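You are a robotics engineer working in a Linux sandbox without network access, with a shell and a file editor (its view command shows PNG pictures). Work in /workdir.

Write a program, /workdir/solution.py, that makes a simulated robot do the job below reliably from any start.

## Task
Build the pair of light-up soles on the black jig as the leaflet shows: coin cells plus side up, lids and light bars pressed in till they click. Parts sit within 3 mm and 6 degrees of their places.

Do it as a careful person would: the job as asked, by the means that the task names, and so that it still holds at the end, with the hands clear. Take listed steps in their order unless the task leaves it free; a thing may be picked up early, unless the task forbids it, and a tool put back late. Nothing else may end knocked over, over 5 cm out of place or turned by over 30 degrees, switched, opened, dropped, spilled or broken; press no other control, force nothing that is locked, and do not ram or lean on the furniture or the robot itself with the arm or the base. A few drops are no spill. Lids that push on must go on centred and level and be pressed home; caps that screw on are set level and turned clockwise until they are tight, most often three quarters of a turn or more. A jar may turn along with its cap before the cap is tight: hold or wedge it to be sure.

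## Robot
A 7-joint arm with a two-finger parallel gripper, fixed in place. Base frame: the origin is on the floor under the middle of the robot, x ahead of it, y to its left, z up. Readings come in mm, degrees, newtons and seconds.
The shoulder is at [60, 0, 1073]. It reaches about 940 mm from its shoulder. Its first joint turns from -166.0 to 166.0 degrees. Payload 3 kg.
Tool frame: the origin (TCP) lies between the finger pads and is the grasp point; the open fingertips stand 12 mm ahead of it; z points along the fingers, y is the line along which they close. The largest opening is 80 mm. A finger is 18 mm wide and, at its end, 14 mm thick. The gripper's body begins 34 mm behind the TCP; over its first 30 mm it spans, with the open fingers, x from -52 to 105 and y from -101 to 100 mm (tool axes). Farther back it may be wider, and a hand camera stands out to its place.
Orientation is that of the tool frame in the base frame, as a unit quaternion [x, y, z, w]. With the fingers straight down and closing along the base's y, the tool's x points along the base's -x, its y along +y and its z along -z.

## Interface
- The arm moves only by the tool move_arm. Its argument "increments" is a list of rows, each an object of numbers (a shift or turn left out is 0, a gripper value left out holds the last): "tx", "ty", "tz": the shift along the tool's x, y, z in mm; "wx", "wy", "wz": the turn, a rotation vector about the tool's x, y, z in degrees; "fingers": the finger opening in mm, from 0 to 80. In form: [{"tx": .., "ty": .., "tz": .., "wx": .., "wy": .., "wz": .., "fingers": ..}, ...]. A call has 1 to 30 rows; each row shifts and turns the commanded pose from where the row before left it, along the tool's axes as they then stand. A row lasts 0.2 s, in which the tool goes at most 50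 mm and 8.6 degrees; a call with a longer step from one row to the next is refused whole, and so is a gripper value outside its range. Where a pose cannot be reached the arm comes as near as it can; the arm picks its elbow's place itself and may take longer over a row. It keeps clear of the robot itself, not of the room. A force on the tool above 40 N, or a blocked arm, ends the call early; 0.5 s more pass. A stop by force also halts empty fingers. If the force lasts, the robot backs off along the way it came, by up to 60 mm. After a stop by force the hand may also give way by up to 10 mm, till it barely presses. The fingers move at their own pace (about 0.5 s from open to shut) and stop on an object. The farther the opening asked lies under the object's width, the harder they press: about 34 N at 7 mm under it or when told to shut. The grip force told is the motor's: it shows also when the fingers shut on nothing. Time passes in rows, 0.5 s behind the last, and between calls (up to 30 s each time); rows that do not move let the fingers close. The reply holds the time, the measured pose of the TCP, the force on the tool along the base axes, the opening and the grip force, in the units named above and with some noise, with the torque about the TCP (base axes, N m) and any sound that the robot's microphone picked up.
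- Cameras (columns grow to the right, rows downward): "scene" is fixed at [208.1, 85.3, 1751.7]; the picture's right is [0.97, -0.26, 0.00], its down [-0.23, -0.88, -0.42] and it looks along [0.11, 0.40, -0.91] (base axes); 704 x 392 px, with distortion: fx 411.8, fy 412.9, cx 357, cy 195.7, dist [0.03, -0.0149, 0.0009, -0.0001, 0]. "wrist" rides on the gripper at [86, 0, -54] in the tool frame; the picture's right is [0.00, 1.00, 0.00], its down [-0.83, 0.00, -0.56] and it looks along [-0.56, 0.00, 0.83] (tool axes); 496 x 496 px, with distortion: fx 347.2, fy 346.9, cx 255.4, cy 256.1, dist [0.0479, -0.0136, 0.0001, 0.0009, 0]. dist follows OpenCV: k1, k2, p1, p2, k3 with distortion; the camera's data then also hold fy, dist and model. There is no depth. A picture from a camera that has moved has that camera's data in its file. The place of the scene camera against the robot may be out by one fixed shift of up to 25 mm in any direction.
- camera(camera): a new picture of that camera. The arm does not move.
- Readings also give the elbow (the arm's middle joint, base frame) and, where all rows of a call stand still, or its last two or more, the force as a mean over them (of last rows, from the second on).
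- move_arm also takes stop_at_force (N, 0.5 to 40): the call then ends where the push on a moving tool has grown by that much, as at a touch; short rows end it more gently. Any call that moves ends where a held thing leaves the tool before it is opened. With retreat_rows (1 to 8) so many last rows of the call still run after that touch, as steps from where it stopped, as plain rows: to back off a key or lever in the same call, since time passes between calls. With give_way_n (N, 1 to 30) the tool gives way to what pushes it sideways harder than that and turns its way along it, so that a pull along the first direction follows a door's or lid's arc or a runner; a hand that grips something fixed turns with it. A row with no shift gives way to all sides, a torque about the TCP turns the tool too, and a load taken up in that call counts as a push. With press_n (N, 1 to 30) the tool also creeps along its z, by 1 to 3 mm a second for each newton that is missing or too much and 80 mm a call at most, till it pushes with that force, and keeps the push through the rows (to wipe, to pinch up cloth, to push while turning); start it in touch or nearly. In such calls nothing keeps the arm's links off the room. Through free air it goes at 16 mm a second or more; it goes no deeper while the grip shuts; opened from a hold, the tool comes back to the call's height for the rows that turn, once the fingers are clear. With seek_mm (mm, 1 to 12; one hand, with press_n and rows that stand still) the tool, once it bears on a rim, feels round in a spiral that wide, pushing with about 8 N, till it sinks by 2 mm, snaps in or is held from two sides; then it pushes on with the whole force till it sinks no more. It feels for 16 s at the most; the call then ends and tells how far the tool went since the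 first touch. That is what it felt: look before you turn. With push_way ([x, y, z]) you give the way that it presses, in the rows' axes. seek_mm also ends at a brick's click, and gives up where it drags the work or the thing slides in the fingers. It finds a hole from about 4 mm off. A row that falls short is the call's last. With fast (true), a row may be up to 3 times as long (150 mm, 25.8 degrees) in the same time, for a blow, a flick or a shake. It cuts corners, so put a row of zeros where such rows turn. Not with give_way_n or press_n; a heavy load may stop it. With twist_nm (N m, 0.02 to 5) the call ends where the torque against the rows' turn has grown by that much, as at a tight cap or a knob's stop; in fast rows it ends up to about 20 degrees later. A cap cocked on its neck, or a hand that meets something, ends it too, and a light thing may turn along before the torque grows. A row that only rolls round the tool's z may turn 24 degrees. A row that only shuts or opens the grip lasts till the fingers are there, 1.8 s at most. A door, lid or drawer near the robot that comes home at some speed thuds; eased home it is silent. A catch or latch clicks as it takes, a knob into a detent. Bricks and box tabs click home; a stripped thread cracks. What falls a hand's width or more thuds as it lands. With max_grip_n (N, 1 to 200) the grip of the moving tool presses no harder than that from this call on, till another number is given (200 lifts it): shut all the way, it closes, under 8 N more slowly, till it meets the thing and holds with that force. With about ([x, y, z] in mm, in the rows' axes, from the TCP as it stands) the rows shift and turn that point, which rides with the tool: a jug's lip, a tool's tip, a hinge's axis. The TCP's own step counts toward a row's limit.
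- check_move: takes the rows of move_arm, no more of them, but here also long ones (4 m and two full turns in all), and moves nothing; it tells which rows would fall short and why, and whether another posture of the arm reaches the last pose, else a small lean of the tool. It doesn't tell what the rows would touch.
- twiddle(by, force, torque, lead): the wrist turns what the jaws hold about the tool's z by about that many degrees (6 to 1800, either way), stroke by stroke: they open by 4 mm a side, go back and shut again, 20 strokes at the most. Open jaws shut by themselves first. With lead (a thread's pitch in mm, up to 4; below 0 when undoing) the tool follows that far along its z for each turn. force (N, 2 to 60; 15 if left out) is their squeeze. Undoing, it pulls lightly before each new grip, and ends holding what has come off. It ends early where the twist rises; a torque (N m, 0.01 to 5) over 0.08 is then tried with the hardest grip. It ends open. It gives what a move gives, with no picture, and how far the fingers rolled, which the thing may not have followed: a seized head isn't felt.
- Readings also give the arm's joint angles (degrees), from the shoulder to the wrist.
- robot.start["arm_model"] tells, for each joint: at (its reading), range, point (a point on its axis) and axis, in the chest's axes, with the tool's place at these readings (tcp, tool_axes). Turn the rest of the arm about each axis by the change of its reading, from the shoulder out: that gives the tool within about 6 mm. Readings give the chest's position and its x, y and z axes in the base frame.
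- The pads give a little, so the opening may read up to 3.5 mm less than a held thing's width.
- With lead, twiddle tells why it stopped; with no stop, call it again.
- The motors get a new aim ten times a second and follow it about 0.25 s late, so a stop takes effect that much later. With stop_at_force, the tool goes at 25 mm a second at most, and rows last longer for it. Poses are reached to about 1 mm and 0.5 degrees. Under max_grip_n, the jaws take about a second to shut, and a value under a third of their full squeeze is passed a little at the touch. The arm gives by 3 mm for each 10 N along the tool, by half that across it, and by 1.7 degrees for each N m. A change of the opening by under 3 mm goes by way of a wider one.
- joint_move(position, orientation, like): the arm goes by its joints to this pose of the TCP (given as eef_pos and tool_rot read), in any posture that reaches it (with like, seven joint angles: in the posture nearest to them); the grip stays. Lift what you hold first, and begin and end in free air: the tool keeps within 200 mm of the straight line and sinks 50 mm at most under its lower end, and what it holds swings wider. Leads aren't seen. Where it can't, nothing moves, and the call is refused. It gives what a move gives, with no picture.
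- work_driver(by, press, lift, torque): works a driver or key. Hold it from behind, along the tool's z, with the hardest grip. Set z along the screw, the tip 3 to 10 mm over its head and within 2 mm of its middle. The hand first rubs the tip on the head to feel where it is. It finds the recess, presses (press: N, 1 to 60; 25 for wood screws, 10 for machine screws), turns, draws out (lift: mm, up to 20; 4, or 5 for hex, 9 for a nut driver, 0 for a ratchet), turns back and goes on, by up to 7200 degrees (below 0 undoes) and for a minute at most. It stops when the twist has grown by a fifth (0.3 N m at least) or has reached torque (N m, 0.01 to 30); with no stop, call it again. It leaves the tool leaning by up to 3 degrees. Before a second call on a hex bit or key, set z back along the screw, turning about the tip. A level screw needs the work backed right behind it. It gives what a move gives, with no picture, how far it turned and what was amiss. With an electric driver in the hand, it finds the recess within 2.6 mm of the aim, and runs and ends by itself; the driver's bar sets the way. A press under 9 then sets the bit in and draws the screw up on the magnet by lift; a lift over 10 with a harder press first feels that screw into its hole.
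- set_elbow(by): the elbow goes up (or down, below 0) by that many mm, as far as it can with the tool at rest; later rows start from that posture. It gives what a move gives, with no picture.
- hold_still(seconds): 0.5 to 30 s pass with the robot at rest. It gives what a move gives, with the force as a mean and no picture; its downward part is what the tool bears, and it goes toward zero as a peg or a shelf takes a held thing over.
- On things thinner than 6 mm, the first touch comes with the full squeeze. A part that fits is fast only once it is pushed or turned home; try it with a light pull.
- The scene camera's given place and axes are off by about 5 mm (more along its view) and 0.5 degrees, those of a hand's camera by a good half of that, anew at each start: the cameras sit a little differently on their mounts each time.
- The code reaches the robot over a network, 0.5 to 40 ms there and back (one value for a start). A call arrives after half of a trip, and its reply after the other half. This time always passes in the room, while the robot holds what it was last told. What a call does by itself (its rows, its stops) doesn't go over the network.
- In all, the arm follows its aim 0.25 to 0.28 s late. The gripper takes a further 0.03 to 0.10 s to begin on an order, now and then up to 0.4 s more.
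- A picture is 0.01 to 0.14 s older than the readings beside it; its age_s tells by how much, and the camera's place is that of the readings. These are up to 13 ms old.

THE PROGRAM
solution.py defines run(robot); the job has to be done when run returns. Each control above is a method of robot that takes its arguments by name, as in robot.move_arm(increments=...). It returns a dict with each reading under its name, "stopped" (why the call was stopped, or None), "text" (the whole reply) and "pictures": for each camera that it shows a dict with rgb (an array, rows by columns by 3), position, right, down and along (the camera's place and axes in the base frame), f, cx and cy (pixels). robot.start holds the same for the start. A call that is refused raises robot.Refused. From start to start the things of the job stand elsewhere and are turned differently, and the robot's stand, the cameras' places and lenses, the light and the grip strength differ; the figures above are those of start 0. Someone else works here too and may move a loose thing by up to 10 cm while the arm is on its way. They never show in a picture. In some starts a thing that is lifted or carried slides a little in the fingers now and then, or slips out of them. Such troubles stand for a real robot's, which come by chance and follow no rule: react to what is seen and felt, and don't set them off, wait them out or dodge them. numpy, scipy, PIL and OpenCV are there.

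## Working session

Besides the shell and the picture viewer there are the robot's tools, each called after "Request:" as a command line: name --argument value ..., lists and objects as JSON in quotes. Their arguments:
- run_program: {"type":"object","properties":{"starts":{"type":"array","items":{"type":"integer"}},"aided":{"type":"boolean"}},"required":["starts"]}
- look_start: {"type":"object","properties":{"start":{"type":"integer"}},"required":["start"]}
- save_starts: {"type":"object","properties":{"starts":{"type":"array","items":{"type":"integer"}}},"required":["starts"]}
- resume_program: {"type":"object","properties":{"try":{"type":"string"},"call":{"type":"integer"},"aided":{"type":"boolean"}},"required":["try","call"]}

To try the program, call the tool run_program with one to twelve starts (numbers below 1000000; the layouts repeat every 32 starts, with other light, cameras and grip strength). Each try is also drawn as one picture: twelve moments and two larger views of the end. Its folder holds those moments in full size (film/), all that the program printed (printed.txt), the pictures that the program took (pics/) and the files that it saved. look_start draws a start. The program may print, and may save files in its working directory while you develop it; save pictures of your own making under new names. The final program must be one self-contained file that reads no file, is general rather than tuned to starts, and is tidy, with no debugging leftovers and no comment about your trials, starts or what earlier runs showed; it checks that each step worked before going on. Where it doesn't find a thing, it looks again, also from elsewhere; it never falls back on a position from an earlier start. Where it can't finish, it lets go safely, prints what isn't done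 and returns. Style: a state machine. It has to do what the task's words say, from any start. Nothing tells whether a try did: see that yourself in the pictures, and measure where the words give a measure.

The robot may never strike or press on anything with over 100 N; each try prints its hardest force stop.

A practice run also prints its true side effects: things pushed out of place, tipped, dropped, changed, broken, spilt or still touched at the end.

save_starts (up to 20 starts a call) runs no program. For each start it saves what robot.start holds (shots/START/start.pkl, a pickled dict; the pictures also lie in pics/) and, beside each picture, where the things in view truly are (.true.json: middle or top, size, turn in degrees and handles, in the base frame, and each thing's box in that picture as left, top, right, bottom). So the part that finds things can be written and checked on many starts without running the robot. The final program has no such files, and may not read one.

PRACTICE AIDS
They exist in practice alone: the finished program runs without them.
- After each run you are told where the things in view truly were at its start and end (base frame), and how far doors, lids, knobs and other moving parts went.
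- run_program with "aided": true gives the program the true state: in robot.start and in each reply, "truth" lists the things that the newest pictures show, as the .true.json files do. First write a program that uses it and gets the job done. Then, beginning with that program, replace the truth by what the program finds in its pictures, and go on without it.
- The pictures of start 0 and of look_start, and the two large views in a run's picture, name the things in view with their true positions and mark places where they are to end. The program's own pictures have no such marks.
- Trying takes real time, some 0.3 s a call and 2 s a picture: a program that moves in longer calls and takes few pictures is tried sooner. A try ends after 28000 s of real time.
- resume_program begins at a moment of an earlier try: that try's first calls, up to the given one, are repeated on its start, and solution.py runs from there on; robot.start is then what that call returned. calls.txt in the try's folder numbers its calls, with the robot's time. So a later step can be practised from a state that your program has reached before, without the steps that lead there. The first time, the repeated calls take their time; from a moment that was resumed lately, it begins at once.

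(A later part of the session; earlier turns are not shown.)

```bash
cd /workdir && ls -la src dev && cat src/a_geom.py src/b_shapes.py src/b_zkit.py
```

```text
dev:
total 104
drwxr-xr-x 2 agent agent 4096 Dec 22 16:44 .
drwxr-xr-x 9 agent agent 4096 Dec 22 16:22 ..
-rw-r--r-- 1 agent agent 3238 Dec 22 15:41 ba_jig.py
-rw-r--r-- 1 agent agent 2171 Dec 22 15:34 base.py
-rw-r--r-- 1 agent agent  592 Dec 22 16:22 debug.py
-rw-r--r-- 1 agent agent 3141 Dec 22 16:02 dims.py
-rw-r--r-- 1 agent agent  905 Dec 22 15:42 draw.py
-rw-r--r-- 1 agent agent 2084 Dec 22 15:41 jig_ba.pkl
-rw-r--r-- 1 agent agent 1330 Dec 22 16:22 lib.py
-rw-r--r-- 1 agent agent  867 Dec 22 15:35 mont.py
-rw-r--r-- 1 agent agent  862 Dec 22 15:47 rec.py
-rw-r--r-- 1 agent agent  736 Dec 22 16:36 show.py
-rw-r--r-- 1 agent agent 1820 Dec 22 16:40 t_bias.py
-rw-r--r-- 1 agent agent 1955 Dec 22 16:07 t_col.py
-rw-r--r-- 1 agent agent 1254 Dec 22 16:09 t_det.py
-rw-r--r-- 1 agent agent 3115 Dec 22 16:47 t_grasp.py
-rw-r--r-- 1 agent agent  900 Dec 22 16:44 t_hand.py
-rw-r--r-- 1 agent agent  589 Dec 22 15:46 t_jig.py
-rw-r--r-- 1 agent agent 1474 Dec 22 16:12 t_map.py
-rw-r--r-- 1 agent agent  784 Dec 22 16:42 trace.py
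-rw-r--r-- 1 agent agent 1170 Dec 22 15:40 vis0.py
-rw-r--r-- 1 agent agent 1315 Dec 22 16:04 x1.py
-rw-r--r-- 1 agent agent 1377 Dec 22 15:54 x2.py
-rw-r--r-- 1 agent agent 2755 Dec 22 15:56 x3.py
-rw-r--r-- 1 agent agent 1265 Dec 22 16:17 x4.py
-rw-r--r-- 1 agent agent 1319 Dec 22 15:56 x_survey.py

src:
total 100
drwxr-xr-x 2 agent agent  4096 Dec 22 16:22 .
drwxr-xr-x 9 agent agent  4096 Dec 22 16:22 ..
-rw-r--r-- 1 agent agent  2765 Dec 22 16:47 a_geom.py
-rw-r--r-- 1 agent agent  4363 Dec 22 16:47 b_shapes.py
-rw-r--r-- 1 agent agent  6602 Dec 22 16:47 b_zkit.py
-rw-r--r-- 1 agent agent 10576 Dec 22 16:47 c_view.py
-rw-r--r-- 1 agent agent  4537 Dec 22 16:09 d_jig.py
-rw-r--r-- 1 agent agent  6903 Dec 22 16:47 d_parts.py
-rw-r--r-- 1 agent agent  7243 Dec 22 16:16 e_arm.py
-rw-r--r-- 1 agent agent  9769 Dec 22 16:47 f_bench.py
-rw-r--r-- 1 agent agent  7086 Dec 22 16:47 g_grasp.py
-rw-r--r-- 1 agent agent 14511 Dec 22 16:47 h_job.py
from functools import cached_property

import cv2
import numpy as np
from scipy.interpolate import CubicSpline
from scipy.ndimage import gaussian_filter1d
from scipy.optimize import least_squares
from scipy.spatial.transform import Rotation

# ---------------------------------------------------------------- geometry
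# Lengths are in mm, angles in degrees; a pose is a 4 x 4 matrix.

UP = np.array([0.0, 0.0, 1.0])


def frame(place=(0, 0, 0), turn=(0, 0, 0)):
    """The pose with this origin and rotation vector."""
    pose = np.eye(4)
    pose[:3, :3] = cv2.Rodrigues(np.radians(np.asarray(turn, float)))[0]
    pose[:3, 3] = place
    return pose


def level(place, yaw=0.0):
    return frame(place, (0, 0, yaw))


def inverse(pose):
    return np.linalg.inv(pose)


def apply(pose, points):
    return np.asarray(points, float) @ pose[:3, :3].T + pose[:3, 3]


def shifted(pose, by):
    return frame(by) @ pose


def at_height(pose, z):
    return shifted(pose, (0, 0, z - pose[2, 3]))


def turn_of(pose):
    return Rotation.from_matrix(pose[:3, :3]).as_rotvec(degrees=True)


def yaw_of(pose):
    return np.degrees(np.arctan2(-pose[0, 1], pose[1, 1]))


def tilt_of(pose):
    return np.degrees(np.arccos(np.clip(pose[2, 2], -1, 1)))


def wrap(angle, period=360.0):
    return (angle + period / 2) % period - period / 2


def unit(vectors):
    return vectors / (np.linalg.norm(vectors, axis=-1, keepdims=True) + 1e-12)


def gap(a, b):
    """The level distance between the origins of two poses."""
    return float(np.hypot(*(a[:2, 3] - b[:2, 3])))


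def lifted(points, z):
    points = np.asarray(points, float)
    return np.concatenate([points, np.full(points.shape[:-1] + (1,), float(z))], -1)


def grid(xs, ys, zs):
    return np.stack(np.meshgrid(xs, ys, zs), -1).reshape(-1, 3).astype(float)


def lattice(aside, up, step):
    """Shifts of up to so much aside and up or down."""
    flat, upright = (step * np.arange(-round(reach / step), round(reach / step) + 1) for reach in (aside, up))
    return grid(flat, flat, upright)


def turn_between(a, b):
    """The least turn that takes one direction to another, as a pose."""
    axis = np.cross(a, b)
    return frame(turn=unit(axis) * np.degrees(np.arctan2(np.linalg.norm(axis), np.dot(a, b))))


def about(point, turn):
    """A turn (a pose) about a point."""
    return frame(point) @ turn @ frame(-np.asarray(point))


def behind_box(eye, points, low, high):
    """Which of the points a box hides from the eye."""
    way = points - eye
    way = np.where(abs(way) < 1e-9, 1e-9, way)
    a, b = (np.asarray(low) - eye) / way, (np.asarray(high) - eye) / way
    enter, leave = np.minimum(a, b).max(-1), np.maximum(a, b).min(-1)
    return (enter < leave) & (enter < 1) & (leave > 0)


# ---------------------------------------------------------------- shapes


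def rectangle(width, length, middle=(0, 0), step=1.0, corner=1.0):
    """Points and anticlockwise tangents along a rectangle, short of its corners."""
    corners = np.array([(-1, -1), (1, -1), (1, 1), (-1, 1)]) * (width / 2, length / 2) + middle
    points, tangents = [], []
    for a, b in zip(corners, np.roll(corners, -1, 0)):
        side, way = np.linalg.norm(b - a), unit(b - a)
        for s in np.linspace(corner, side - corner, max(3, int(side / step))):
            points.append(a + s * way)
            tangents.append(way)
    return np.array(points), np.array(tangents)


def circle(diameter, middle=(0, 0), step=1.0):
    angle = np.linspace(0, 2 * np.pi, int(np.pi * diameter / step), endpoint=False)
    out = np.c_[np.cos(angle), np.sin(angle)]
    return out * diameter / 2 + middle, out[:, ::-1] * (-1, 1)


def smooth_loop(knots, count):
    curve = CubicSpline(np.arange(len(knots) + 1), np.vstack([knots, knots[:1]]), bc_type="periodic")
    at = np.linspace(0, len(knots), count, endpoint=False)
    return curve(at), unit(curve(at, 1))


class Shape:
    """A part's edges as points, each with its tangent and the normals of the two faces there."""

    def __init__(self):
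        self.points, self.tangents, self.face_a, self.face_b = (np.zeros((0, 3)) for _ in range(4))
        self.crisp = np.zeros(0, bool)
        self.solids = []

    def _add(self, points, tangents, face_a, face_b, crisp):
        for name, rows in zip(("points", "tangents", "face_a", "face_b"), (points, tangents, face_a, face_b)):
            setattr(self, name, np.vstack([getattr(self, name), np.broadcast_to(rows, points.shape)]))
        self.crisp = np.r_[self.crisp, np.full(len(points), crisp)]
        return self

    def mark(self, loop, z, facing=UP):
        """A print or a pocket's rim on a level face."""
        return self._add(lifted(loop[0], z), lifted(loop[1], 0), facing, facing, True)

    def loft(self, loop_at, profile, crisp=()):
        """A body with this profile of (inset, height), from its foot up.

        The rims whose numbers are in crisp also show inside the body's outline.
        """
        steps = np.vstack([(-1, 0), unit(np.diff(np.array(profile, float), axis=0)), (1, 0)])
        for number, (inset, z) in enumerate(profile):
            points, tangents = loop_at(inset)
            out = np.cross(lifted(tangents, 0), UP)
            below, above = (out * rise + UP * run for run, rise in steps[number:number + 2])
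            self._add(lifted(points, z), lifted(tangents, 0), below, above, number in crisp)
        return self

    def disc(self, diameter, profile, crisp=()):
        return self.loft(lambda inset: circle(diameter - 2 * inset), profile, crisp)

    def block(self, width, length, profile, crisp=(), blunt=0.2):
        self.loft(lambda inset: rectangle(width - 2 * inset, length - 2 * inset), profile, crisp)
        full = [z for inset, z in profile if inset == 0]
        heights = np.arange(min(full) + 0.7, max(full) - 0.6, 1.0)
        for sx in (-1, 1):
            for sy in (-1, 1):
                corner = (sx * (width / 2 - blunt), sy * (length / 2 - blunt), 0)
                self._add(heights[:, None] * UP + corner, UP, (sx, 0, 0), (0, sy, 0), False)
        self.solids.append((np.array([-width / 2, -length / 2, min(full)]) + 0.25,
                            np.array([width / 2, length / 2, max(full)]) - 0.25))
        return self

    def visible(self, pose, view, shades=()):
        """Edges that show clearly: those of the outline, and crisp ones between two well-seen faces."""
        eye = apply(inverse(pose), view.eye)
        to_eye = unit(eye - self.points)
        a, b = (self.face_a * to_eye).sum(1), (self.face_b * to_eye).sum(1)
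        seen = (np.maximum(a, b) > 0) & ((np.minimum(a, b) <= 0) | (self.crisp & (np.minimum(a, b) > 0.25)))
        for low, high in self.solids:
            seen &= ~behind_box(eye, self.points, low, high)
            seen &= self.crisp | ~behind_box(eye, self.points - 60 * to_eye, low, high)
        points = apply(pose, self.points)
        for where, low, high in shades:
            to_box = inverse(where)
            seen &= ~behind_box(apply(to_box, view.eye), apply(to_box, points), low, high)
        return seen & view.sees(points)


# ---------------------------------------------------------------- the kit
# A part's frame lies in the middle of its foot, y along its length (a sole's toe is ahead).
# The jig's frame lies in the middle of its top face.

JIG_SIDE, JIG_THICK = 222.0, 10.0
SOLE_SEAT = 51.4
RIGHT_OUTLINE = np.array([
    (-1.90, -88.94), (6.60, -88.13), (14.46, -85.23), (20.83, -79.31), (25.14, -70.66),
    (27.18, -59.29), (27.41, -45.64), (27.39, -31.57), (27.95, -17.86), (29.96, -4.20),
    (32.50, 9.65), (34.83, 23.51), (35.53, 36.54), (34.15, 48.65), (30.94, 60.42), (25.65, 71.72),
    (17.48, 81.38), (6.80, 87.01), (-4.13, 88.95), (-14.22, 87.39), (-23.06, 81.64),
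    (-29.67, 72.14), (-33.45, 60.61), (-35.19, 48.53), (-35.33, 36.49), (-33.55, 23.68),
    (-30.52, 9.88), (-27.84, -4.03), (-26.74, -17.83), (-26.89, -31.57), (-27.41, -45.67),
    (-27.43, -59.24), (-25.85, -70.39), (-22.20, -78.62), (-16.80, -84.30), (-9.93, -87.46)])


def sole_outline(side, count=120):
    """side: -1 for the left sole, 1 for the right one."""
    return smooth_loop((RIGHT_OUTLINE * (side, 1))[::side], count)


OUTLINES = (np.vstack([sole_outline(side)[0] + (side * SOLE_SEAT, 0) for side in (-1, 1)]),
            np.vstack([sole_outline(side)[1] for side in (-1, 1)]))
# Strokes of the letters L and R and of the caption, with their widths.
JIG_PRINT = [([(-58, 10), (-58, -11), (-43, -11)], 5),
             ([(42, -11), (42, 10), (57, 9), (57, 1), (50, -1), (59, -11)], 5),
             ([(-41, -104), (41, -104)], 4)]
PINS = [(-72.9, -89.0), (-31.5, -89.2), (-92.7, 42.3), (-12.2, 31.9), (-80.5, 78.7), (-26.2, 87.1),
        (72.9, -89.0), (31.5, -89.2), (93.5, 33.8), (12.0, 41.9), (80.5, 78.7), (26.2, 87.1)]
HEEL, OUTER_SLOT, INNER_SLOT, FOREFOOT = np.array([(0.1, -58.6), (16.55, -6.7), (-16.35, -6.7), (-1.4, 45.1)])
SOLE_TOP, POST_TOP = 22.0, 17.0


class Kind:
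    """A kind of part.

    period: the turn after which it looks the same (0: round).
    grip: where the fingertips take it, as (y, height over its foot, width there).
    seated: the edges to go by once it is built in, where they are not its usual ones.
    """

    def __init__(self, name, colour, size, period, grip=(0, 0, 0), shape=None, outline=None, seated=None):
        self.name, self.colour, self.period = name, colour, period
        self.shape, self.seated = shape, seated or shape
        self.size = np.array(size, float)
        self.grip_y, self.grip_z, self.grip_width = grip
        self.middle = self.size * UP / 2
        self.low, self.high = self.middle - self.size / 2, self.middle + self.size / 2
        self.outline = (outline or (rectangle(*size[:2], step=3, corner=0) if period else circle(size[0], step=2)))[0]
        self.hull = np.vstack([lifted(self.outline, 0), lifted(self.outline, size[2])])
        self.radius = np.linalg.norm(self.outline, axis=1).max()
        self.rim = int(self.radius) + 30
        inside = np.zeros((4 * self.rim + 1, 4 * self.rim + 1), np.uint8)
        cv2.fillPoly(inside, [np.round(2 * (self.outline + self.rim)).astype(np.int32)], 1)
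        self.field = (cv2.distanceTransform(1 - inside, cv2.DIST_L2, 5) - cv2.distanceTransform(inside, cv2.DIST_L2, 5)) / 2

    def aside(self, local):
        """How far points in its frame lie outside its outline."""
        near = np.clip(local[..., :2], -self.rim, self.rim)
        cell = np.round(2 * (near + self.rim)).astype(int)
        return self.field[cell[..., 1], cell[..., 0]] + np.linalg.norm(local[..., :2] - near, axis=-1)

    def lowest(self, pose):
        return apply(pose, self.hull)[:, 2].min()


def sole_kind(name, side):
    shape, mirror = Shape(), (side, 1)
    for rim in (rectangle(30.3, 36.2, HEEL * mirror), rectangle(10.0, 44.9, OUTER_SLOT * mirror),
                rectangle(10.0, 44.9, INNER_SLOT * mirror), circle(39.1, FOREFOOT * mirror), sole_outline(side)):
        shape.mark(rim, SOLE_TOP)
    return Kind(name, "white", (71, 178.6, SOLE_TOP), 360, (-22, 11.5, 58), shape, sole_outline(side))


def bar_kind(colour):
    shape = Shape().block(8.9, 43.7, [(2.0, 0), (0, 1.7), (0, 12.1), (0.85, 12.9)])
    for y in (-14, 0, 14):
        shape.mark(rectangle(4.3, 4.3, (0, y)), 13.3)
    return Kind(colour + " light bar", colour, (8.9, 43.7, 13.3), 180, (0, 5, 8.9), shape)


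JIG = Kind("jig", "black", (JIG_SIDE, JIG_SIDE, JIG_THICK), 360)
PIN = Kind("pin", None, (8, 8, 13), 0)
SOLES = {-1: sole_kind("left sole", -1), 1: sole_kind("right sole", 1)}
CASE = Kind("battery case", "black", (28.7, 34.7, 15.6), 180, (0, 5, 28.7),
            Shape().block(28.66, 34.65, [(1.16, 0), (0, 1.73), (0, 10.76)])
            .block(24.96, 31.25, [(0, 9.76), (0, 14.2), (0.9, 15.56)]).mark(circle(21.24), 15.56),
            seated=Shape().mark(circle(21.24), 15.56).mark(circle(7.93, step=0.4), 11.95))
CELL = Kind("coin cell", None, (20, 20, 3.1), 0, (0, 0.6, 20),
            Shape().disc(20.0, [(0, 0.78), (0, 3.1)], crisp=(1,)))
BOARD = Kind("parts board", "wood", (39.5, 59.1, 7.6), 180,
             shape=Shape().block(39.5, 59.1, [(0, 0.55), (0, 7.6)], crisp=(1,)))
LID = Kind("battery lid", "yellow", (28.9, 34.8, 8.5), 180, (0, 2.5, 28.9),
           Shape().block(28.87, 34.8, [(0, 0), (0, 8.5)], crisp=(0, 1)).mark(rectangle(25.6, 31.6), 0, -UP))
RED_BAR, BLUE_BAR = bar_kind("red"), bar_kind("blue")
PAD = Kind("forefoot pad", "green", (38, 38, 11.7), 0, (0, 4, 38),
           Shape().disc(38.0, [(1.44, 0), (0, 2.5), (0, 9.7), (0.22, 10.0), (10, 11.3)], crisp=(0,)))
KINDS = [*SOLES.values(), CASE, BOARD, LID, RED_BAR, BLUE_BAR, PAD]


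class Step:
    """One part of the leaflet's plan: it goes onto the part of the step 'on', its foot at this offset."""

    def __init__(self, kind, side, on, place, height, clicks=False):
        self.kind, self.on, self.clicks = kind, on, clicks
        self.offset = level((place[0] * side, place[1], height))
        self.name = kind.name if on is None else f"{kind.name} in the {SOLES[side].name}"
        self.part = None


def leaflet():
    """The steps in their order, each for the left and then the right sole."""
    sides = []
    for side in (-1, 1):
        sole = Step(SOLES[side], side, None, (SOLE_SEAT, 0), JIG_THICK)
        case = Step(CASE, side, sole, HEEL, 8.7)
        sides.append([sole, case, Step(CELL, side, case, (0, 0), 12.0), Step(LID, side, case, (0, 0), 11.3, True),
                      Step(RED_BAR, side, sole, OUTER_SLOT, 13.9, True),
                      Step(BLUE_BAR, side, sole, INNER_SLOT, 13.9, True), Step(PAD, side, sole, FOREFOOT, 15.7)])
    return [step for pair in zip(*sides) for step in pair]
```

```bash
cd /workdir && cat src/c_view.py src/d_jig.py src/d_parts.py
```

```text
# ---------------------------------------------------------------- pictures


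def camera_pose(picture):
    u, _, vt = np.linalg.svd(np.array([picture[k] for k in ("right", "down", "along")], float).T)
    pose = frame(picture["position"])
    pose[:3, :3] = u @ vt
    return pose


class View:
    """A picture with its camera; for the hand camera also the tool's pose and opening."""

    def __init__(self, picture, tool=None, opening=None):
        self.rgb = np.asarray(picture["rgb"], np.float32)
        self.told = camera_pose(picture)
        self.pose = self.told
        self.focal = np.array([picture["f"], picture.get("fy", picture["f"])], float)
        self.middle = np.array([picture["cx"], picture["cy"]], float)
        self.dist = np.array(picture.get("dist", np.zeros(5)), float)
        self.size = np.array(self.rgb.shape[1::-1])
        self.tool, self.opening = tool, opening
        self.masks, self._slopes = {}, {}

    @property
    def eye(self):
        return self.pose[:3, 3]

    def project(self, points):
        q = (points - self.eye) @ self.pose[:3, :3]
        depth = np.maximum(q[..., 2], 1e-3)
        x, y = np.clip(q[..., 0] / depth, -1.5, 1.5), np.clip(q[..., 1] / depth, -1.5, 1.5)
        k1, k2, p1, p2, k3 = self.dist
        r = x * x + y * y
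        s = np.minimum(r, 2.0)
        gain = 1 + s * (k1 + s * (k2 + s * k3))
        u = x * gain + 2 * p1 * x * y + p2 * (r + 2 * x * x)
        v = y * gain + 2 * p2 * x * y + p1 * (r + 2 * y * y)
        return np.stack([u, v], -1) * self.focal + self.middle

    def on_plane(self, pixels, z):
        """Where the rays through these pixels meet the level plane at height z."""
        matrix = np.diag([*self.focal, 1.0])
        matrix[:2, 2] = self.middle
        flat = cv2.undistortPoints(np.asarray(pixels, float).reshape(-1, 1, 2), matrix, self.dist)
        rays = lifted(flat[:, 0], 1) @ self.pose[:3, :3].T
        return self.eye + rays * ((z - self.eye[2]) / np.minimum(rays[:, 2:], -1e-3))

    def sees(self, points, border=4):
        """Which points lie in the picture and not behind a finger."""
        pixels = self.project(points)
        seen = ((pixels > border) & (pixels < self.size - 1 - border)).all(-1)
        if self.tool is not None:
            to_tool = inverse(self.tool)
            eye, local = apply(to_tool, self.eye), apply(to_tool, points)
            out = np.array([0, self.opening / 2, 0])
            for mirror in ((1, 1, 1), (1, -1, 1)):
                for low, high in FINGER_SHADE:
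                    seen &= ~behind_box(eye * mirror, local * mirror, low + out, high + out)
        return seen

    def colours(self, pixels, image=None):
        """The picture's values, or those of an image of its size, at these pixels."""
        image = self.rgb if image is None else image
        flat = np.asarray(pixels, np.float32).reshape(-1, 2)
        grid = np.resize(flat, (len(flat) // 256 + 1, 256, 2))
        got = cv2.remap(image, grid, None, cv2.INTER_LINEAR, borderMode=cv2.BORDER_REPLICATE)
        return got.reshape(-1, *image.shape[2:])[:len(flat)].reshape(pixels.shape[:-1] + image.shape[2:])

    @cached_property
    def tint(self):
        """For each pixel, the logarithms of red over green and of blue over green."""
        logs = np.log(cv2.GaussianBlur(self.rgb, None, 0.8) + 4)
        return logs[..., ::2] - logs[..., 1:2]

    def slopes(self, colour=None):
        """For each pixel, the products of the slopes along rows and columns: of the picture or of a mask."""
        if colour not in self._slopes:
            image, blur = (self.rgb, 0.7) if colour is None else (np.dstack([self.masks[colour]] * 3) * 90, 1.5)
            smooth = cv2.GaussianBlur(image, None, blur)
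            du, dv = (cv2.Sobel(smooth, -1, *order, scale=1 / 8) for order in ((1, 0), (0, 1)))
            self._slopes[colour] = np.dstack([(du * du).sum(2), 2 * (du * dv).sum(2), (dv * dv).sum(2)])
        return self._slopes[colour]

    def sort_colours(self, table_tint):
        """Sets masks: which pixels show the bare table, and which each colour of the kit."""
        like_table = np.linalg.norm(self.tint - table_tint, axis=2) < 0.07
        light = self.rgb[..., 1]
        if like_table.sum() > 5000:
            table_tint, light = np.median(self.tint[like_table], 0), light / np.median(light[like_table])
        else:
            light = light / 160
        red, blue = np.moveaxis(self.tint, 2, 0)
        redder, bluer = np.moveaxis(self.tint - table_tint, 2, 0)
        grey = (bluer > 0.1) & (np.hypot(red, blue) < 0.2)
        masks = {
            "table": (abs(redder) < 0.045) & (bluer < 0.065) & (bluer > -0.11) & (light > 0.35),
            "white": grey & (light > 0.95),
            "black": (grey & (light < 0.7)) | (light < 0.3),
            "wood": (redder > 0.045) & (red < 0.4) & (blue < -0.1) & (blue > -3 * red),
            "yellow": (bluer < -0.13) & (red > -0.1) & (red < -0.28 * blue),
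            "green": (red < -0.15) & (blue < -0.2) & (light > 0.4),
            "red": (red > 0.22) & (blue > -0.5 * red),
            "blue": (red < -0.12) & (blue > 0.18),
            "copper": (red > 0.22) & (blue < -0.25)}
        self.masks = {name: mask.astype(np.float32) for name, mask in masks.items()}

    def across(self, points, tangents, reach):
        """Colour profiles across lines: their middles, normals, offsets in pixels, colours."""
        pixels = self.project(points)
        normals = unit(self.project(points + 0.1 * tangents) - pixels)[:, ::-1] * (1, -1)
        offsets = np.arange(-reach, reach + 0.01, PROFILE_STEP)
        return pixels, normals, offsets, self.colours(pixels[:, None] + normals[:, None] * offsets[:, None])


PROFILE_STEP = 0.25
FINGER_SHADE = [((-12, -2, -10), (12, 18, 14)), ((-14, 0, -25), (14, 30, -4)), ((-16, 0, -45), (16, 50, -20))]


def peaks(response, offsets, reach):
    """For each row, the offset and height of the best peak within reach (height 0: none)."""
    inner = response[:, 1:-1]
    is_peak = (inner >= response[:, :-2]) & (inner > response[:, 2:]) & (abs(offsets[1:-1]) <= reach)
    best = (inner * is_peak * (1 - 0.5 * (offsets[1:-1] / reach) ** 2)).argmax(1)
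    rows = np.arange(len(best))
    a, b, c = response[rows, best], response[rows, best + 1], response[rows, best + 2]
    fine = np.clip(0.5 * (a - c) / np.minimum(a - 2 * b + c, -1e-9), -1, 1)
    return offsets[best + 1] + fine * PROFILE_STEP, b * is_peak[rows, best]


def find_edges(view, points, tangents, reach):
    """The picture's edges near these model edges: pixels, normals and steepness."""
    pixels, normals, offsets, profile = view.across(points, tangents, reach + 2.5)
    slope = gaussian_filter1d(profile, 0.6 / PROFILE_STEP, axis=1, order=1, mode="nearest") / PROFILE_STEP
    offset, strength = peaks(np.linalg.norm(slope, axis=2), offsets, reach)
    return pixels + normals * offset[:, None], normals, strength


EDGE_FLOOR = 6.0


def fit(shape, pose, views, slack, reaches=(6, 3, 2, 1.5), axes=None, shades=()):
    """Moves a shape until its edges lie on those of the pictures.

    slack: how far the pose may be out along and about the axes (the base's unless given).
    shades: (pose, low, high) of boxes that may hide it.
    Returns the pose and the share of its visible edges that the pictures bear out.
    """
    axes = np.eye(3) if axes is None else axes
    slack = np.asarray(slack, float)
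    start, change, support = pose, np.zeros(6), 0.0
    for reach in reaches:
        matches, count = [], 0
        for view in views:
            seen = shape.visible(pose, view, shades)
            count += seen.sum()
            if seen.any():
                pixels, normals, strength = find_edges(
                    view, apply(pose, shape.points[seen]), shape.tangents[seen] @ pose[:3, :3].T, reach)
                found = strength > EDGE_FLOOR
                trust = np.minimum(strength[found] / 25, 1) ** 2
                matches.append((view, shape.points[seen][found], pixels[found], normals[found], trust))
        if sum(len(m[1]) for m in matches) < 12:
            return pose, 0.0
        for scale in (reach / 2, reach / 3, reach / 4):
            rows, misses = [], []
            for view, local, pixels, normals, _ in matches:
                points = apply(pose, local)
                at = view.project(points)
                pull = np.stack([((view.project(points + 0.1 * e) - at) * normals).sum(1) * 10
                                 for e in np.eye(3)], 1)
                rows.append(np.c_[pull @ axes, np.radians(np.cross(points - pose[:3, 3], pull)) @ axes])
                misses.append(((pixels - at) * normals).sum(1))
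            rows, miss = np.vstack(rows) * slack, np.hstack(misses)
            weight = 2 * np.hstack([m[4] for m in matches]) / (1 + (miss / scale) ** 2)
            change += np.linalg.solve(rows.T * weight @ rows + np.eye(6), rows.T @ (weight * miss) - change)
            move = change * slack
            pose = frame(start[:3, 3] + axes @ move[:3], axes @ move[3:]) @ shifted(start, -start[:3, 3])
        support = (abs(miss) < 0.9).sum() / count
    return pose, support


def edge_scores(shape, poses, shifts, views, shades=(), colour=None):
    """For each pose and each shift of it, how well the shape's edges lie along those of the pictures."""
    scores = np.zeros((len(poses), len(shifts)))
    for row, pose in zip(scores, poses):
        count = 10
        for view in views:
            chosen = np.flatnonzero(shape.visible(pose, view, shades))
            chosen = chosen[::len(chosen) // 60 + 1]
            if len(chosen):
                points = apply(pose, shape.points[chosen])
                v, u = unit(view.project(points + 0.1 * shape.tangents[chosen] @ pose[:3, :3].T)
                            - view.project(points)).T * [[-1], [1]]
                slopes = view.colours(view.project(points + shifts[:, None]), view.slopes(colour))
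                across = np.maximum((slopes * np.c_[u * u, u * v, v * v]).sum(2), 0)
                whole = slopes[..., 0] + slopes[..., 2] + 1e-6
                row += ((across / whole) ** 4 * np.sqrt(across / (across + 200))).sum(1)
                count += len(chosen)
        row /= count
    return scores


def search(shape, poses, shifts, views, shades=(), colour=None):
    """The poses, best first, each with its best shift."""
    scores = edge_scores(shape, poses, shifts, views, shades, colour)
    return [shifted(poses[n], shifts[scores[n].argmax()]) for n in np.argsort(-scores.max(1))]


# ---------------------------------------------------------------- the jig and the hand camera's mount


def plan_view(view, pose, half, scale, image=None):
    """A level square about a pose, seen from above (rows along y), and where it is in sight."""
    steps = np.arange(-half, half + 0.01, scale)
    points = apply(pose, lifted(np.stack(np.meshgrid(steps, steps), -1), 0))
    return view.colours(view.project(points), image), view.sees(points, 1)


def jig_drawing(half, scale, yaw=0.0):
    """How bright the empty jig and the table round it look from above."""
    count = len(np.arange(-half, half + 0.01, scale))
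    sheet = np.full((4 * count, 4 * count), 160, np.uint8)

    def dots(points):
        turned = apply(level((half, half, 0), yaw), lifted(points, 0))[:, :2]
        return [np.round(turned * 4 / scale + 1.5).astype(np.int32)]

    cv2.fillPoly(sheet, dots(rectangle(JIG_SIDE, JIG_SIDE)[0]), 70)
    for line, width in [(OUTLINES[0][:120], 1.3), (OUTLINES[0][120:], 1.3)] + JIG_PRINT:
        cv2.polylines(sheet, dots(line), False, 220, max(1, round(width * 4 / scale)))
    return cv2.resize(sheet, (count, count), interpolation=cv2.INTER_AREA).astype(np.float32)


def fine_detail(image):
    return cv2.GaussianBlur(image, None, 1.0) - cv2.GaussianBlur(image, None, 3.0)


def find_jig(view, height):
    """The jig's rough pose in a picture and how well its print matches there (0 to 1)."""
    half, scale = 1000, 6.0
    colours, seen = plan_view(view, level((0, 0, height)), half, scale)
    grey = np.minimum(colours.mean(-1), 180)
    grey = np.where(seen, grey, 115).astype(np.float32)
    turns = np.arange(0, 90, 5)
    scores = np.array([cv2.matchTemplate(grey, jig_drawing(150, scale, yaw), cv2.TM_CCOEFF_NORMED)
                       for yaw in turns])
    best_score = scores.max(0) * seen[25:-25, 25:-25]
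    print_ = fine_detail(jig_drawing(100, 2.0))
    best = (0.0, None)
    for _ in range(4):
        row, column = np.unravel_index(best_score.argmax(), best_score.shape)
        cv2.circle(best_score, (int(column), int(row)), 9, 0, -1)
        place = (column * scale + 150 - half, row * scale + 150 - half, height)
        for yaw in turns[scores[:, row, column].argmax()] + np.add.outer((0, 90, 180, 270), (-6, -3, 0, 3, 6)).ravel():
            near = fine_detail(plan_view(view, level(place, yaw), 136, 2.0)[0].mean(-1))
            _, score, _, at = cv2.minMaxLoc(cv2.matchTemplate(near, print_, cv2.TM_CCOEFF_NORMED))
            if score > best[0]:
                best = (score, level(place, yaw) @ level((2 * at[0] - 36, 2 * at[1] - 36, 0)))
    return best[1], best[0]


def find_lines(view, jig, reach):
    """The printed outlines in a picture: their points in the jig's frame, pixels and normals."""
    local = lifted(OUTLINES[0], 0)
    points = apply(jig, local)
    pixels, normals, offsets, profile = view.across(points, lifted(OUTLINES[1], 0) @ jig[:3, :3].T, reach + 4)
    ridge = -gaussian_filter1d(profile.mean(2), 1 / PROFILE_STEP, axis=1, order=2, mode="nearest")
    offset, strength = peaks(ridge / PROFILE_STEP ** 2, offsets, reach)
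    found = view.sees(points, 8) & (strength > max(4, 0.4 * np.median(strength)))
    return local[found], (pixels + normals * offset[:, None])[found], normals[found]


def calibrate(views, jig):
    """From pictures of the empty jig: its pose, the camera's error on its mount, and the misfit (px)."""
    slack = np.r_[5, 5, 5, 1, 1, 1, 50, 50, 50, 20, np.tile([0.15] * 3 + [0.04] * 3, len(views))]
    values = np.zeros(len(slack))

    def set_up(x):
        x = x * slack
        for view, own in zip(views, x[10:].reshape(-1, 6) + x[:6]):
            view.pose = view.told @ frame(own[:3], own[3:])
        return jig @ level(x[6:9], x[9])

    def misses(x, lines):
        pose = set_up(x)
        return np.hstack([((view.project(apply(pose, local)) - pixels) * normals).sum(1)
                          for view, (local, pixels, normals) in zip(views, lines)])

    def cost(x, lines, scale):
        miss = misses(x, lines)
        return np.r_[np.sign(miss) * 0.5 * np.sqrt(np.log1p((miss / scale) ** 2)), x]

    for reach in (14, 7, 3, 2):
        pose = set_up(values)
        lines = [find_lines(view, pose, reach) for view in views]
        values = least_squares(cost, values, args=(lines, reach / 5), max_nfev=8).x
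    miss = abs(misses(values, lines))
    misfit = np.median(miss) if len(miss) > 80 * len(views) else np.inf
    return set_up(values), frame(*(values * slack)[:6].reshape(2, 3)), misfit


# ---------------------------------------------------------------- finding parts


def spots(kind, views, middle, half, most=6):
    """Rough poses at which the pictures show the colour and outline of a kind, on middle's level."""
    scale = 4.0 if kind.period == 360 else 2.0
    plane = shifted(middle, 0.8 * kind.size * UP)
    plans = [plan_view(view, plane, half, scale, view.masks[kind.colour]) for view in views]
    plan = (sum(mask * seen for mask, seen in plans) / (sum(seen for _, seen in plans) + 1e-3)).astype(np.float32)
    rim = int(np.hypot(*kind.size[:2]) / 2 / scale) + 6
    yaws = np.arange(0, kind.period or 1, 6 if kind.period == 360 else 15)
    scores = []
    for yaw in yaws:
        inside = np.zeros((2 * rim + 1, 2 * rim + 1), np.uint8)
        dots = apply(level((0, 0, 0), yaw), lifted(kind.outline, 0))[:, :2] / scale + rim
        cv2.fillPoly(inside, [np.round(dots).astype(np.int32)], 1)
        away = cv2.distanceTransform(1 - inside, cv2.DIST_L2, 3)
        ring = (away > 1.5) & (away < 5)
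        scores.append(cv2.filter2D(plan, -1, (inside / inside.sum() - ring / ring.sum()).astype(np.float32)))
    best, best_yaw = np.max(scores, 0), yaws[np.argmax(scores, 0)]
    found = []
    while best.max() > 0.3 and len(found) < most:
        row, column = np.unravel_index(best.argmax(), best.shape)
        found.append((best.max(), middle @ level((column * scale - half, row * scale - half, 0), best_yaw[row, column])))
        cv2.circle(best, (int(column), int(row)), int(max(30, 0.8 * kind.size[0]) / scale), 0, -1)
    return found


def nearest_views(views, pose, kind, count=3):
    corners = apply(pose, lifted(kind.outline[::3], kind.size[2]))
    whole = [view for view in views if view.sees(corners).mean() > 0.8]
    return sorted(whole, key=lambda view: np.linalg.norm(view.eye - pose[:3, 3]))[:count]


def pin_down(kind, views, rough):
    """The pose of a part that lies flat near a rough pose, and how well the pictures bear it out."""
    views = nearest_views(views, rough, kind)
    yaws = {0: [0], 180: range(0, 180, 10), 360: np.add.outer((0, 180), (-6, -3, 0, 3, 6)).ravel()}[kind.period]
    tries = search(kind.shape, [rough @ level((0, 0, 0), yaw) for yaw in yaws], lattice(6, 0, 1.5), views[:2])
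    fits = [fit(kind.shape, pose, views, (3, 3, 0.2, 0.1, 0.1, 8), (3, 2, 1.5)) for pose in tries[:3]]
    return max(fits, key=lambda result: result[1])


def identify(kind, views, middle, half):
    """The poses of the parts of a kind that lie on middle's level, the surest first."""
    found = []
    for score, rough in spots(kind, views, middle, half, 4):
        pose, support = pin_down(kind, views, rough)
        if support > (0.82 if kind.period == 360 else 0.45) and score + support > 1.15:
            found.append((score + support, pose))
    return [pose for _, pose in sorted(found, key=lambda pair: -pair[0])]


def colour_share(colour, points, views):
    """How many of the points show a colour, in the picture where they are most."""
    return max((view.colours(view.project(points[view.sees(points)]), view.masks[colour]).mean()
                for view in views if view.sees(points).any()), default=0.0)


def looks_right(kind, pose, views):
    """Whether the colours bear a part out; an empty well, which has a cell's outline, shows its contact."""
    if kind is CELL:
        return colour_share("copper", apply(pose, lattice(4, 0, 1)), views) < 0.15
    inner = np.vstack([lifted(kind.outline * share, 0.85 * kind.size[2]) for share in (0.55, 0.8)])
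    return colour_share(kind.colour, apply(pose, inner), views) > 0.3


def shows_print(pose, views):
    """Whether the face of a cell that looks up carries the plus sign."""
    face = pose @ level(CELL.size * UP * (pose[2, 2] > 0))
    disc = cv2.getStructuringElement(cv2.MORPH_ELLIPSE, (65, 65))
    shades = []
    for view in views:
        grey = plan_view(view, face, 8, 0.25)[0].mean(-1) + 2
        shades.append(grey / cv2.morphologyEx(grey, cv2.MORPH_CLOSE, np.ones((17, 17), np.uint8)))
    return ((np.median(shades, 0) < 0.65) & (disc > 0)).sum() / 16 > 5


def rests(kind, step):
    """The ways in which a part can lie on something level, its middle at the origin."""
    ways = [((0, turn, 0), kind.period or step) for turn in (0, 180)] + [((0, 90, 0), 360)]
    if kind.period and kind.size[1] < 40:
        ways.append(((90, 0, 0), 360))
    return [level((0, 0, 0), yaw) @ frame(turn=turn) @ frame(-kind.middle)
            for turn, period in ways[:1 if kind.period == 360 else None] for yaw in range(0, period, step)]


LEANS = [frame(turn=apply(level((0, 0, 0), way), (lean, 0, 0)))
         for lean, count in ((18, 6), (38, 10), (60, 12)) for way in np.arange(count) * 360 / count]


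def comb(kind, view, places, leaning=False, most=6):
    """Middles at which a picture may show a part that rests on one of these places, by its edges alone."""
    poses = rests(kind, 15)[:1 if kind is CELL else None]
    if leaning:
        poses = [lean @ poses[0] for lean in LEANS]
    origin = places[np.linalg.norm(view.project(places) - view.middle, axis=1).argmin()]
    poses = [shifted(pose, origin - kind.lowest(pose) * UP) for pose in poses]
    scores = edge_scores(kind.shape, poses, places - origin, [view]) * view.sees(places, 12)
    found = []
    for _ in range(most):
        pose, place = np.unravel_index(scores.argmax(), scores.shape)
        found.append(apply(poses[pose], kind.middle) + places[place] - origin)
        scores[:, np.linalg.norm((places - places[place])[:, :2], axis=1) < 12] = 0
    return found


def locate(kind, views, middle, shades=(), leaning=False):
    """The pose of a part that lies in any way with its middle near a point, and the support for it."""
    colour = None if kind is CASE else kind.colour
    poses = rests(kind, 4 if kind.period == 360 else 15 if leaning else 10)
    if leaning:
        leans = LEANS[:6] if kind.period == 360 else LEANS[:16] if kind.period else LEANS
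        poses += [lean @ pose for lean in leans for pose in poses[:None if kind.period else 2]]
    shifts = lattice(5, 7.5, 2.5) if colour else lattice(3, 6, 1.5)
    best = (-np.inf, None, 0.0)
    tries = search(kind.shape, [shifted(pose, middle) for pose in poses], shifts, views, shades, colour)
    # The outline says little about which face is up, so the best pose is also tried rolled over.
    rolled = [tries[0] @ about(kind.middle, frame(turn=(0, turn, 0))) for turn in (90, 180, 270) if kind.period != 360]
    for guess in tries[:12] + rolled:
        pose, support = fit(kind.shape, guess, views, (3, 3, 3, 10, 10, 10), (5, 4, 3, 2, 1.5), shades=shades)
        merit = (support - 0.45) * sum(kind.shape.visible(pose, view, shades).sum() for view in views)
        if support > 0 and merit > best[0] and looks_right(kind, pose, views):
            best = (merit, pose, support)
    return best[1:]
```

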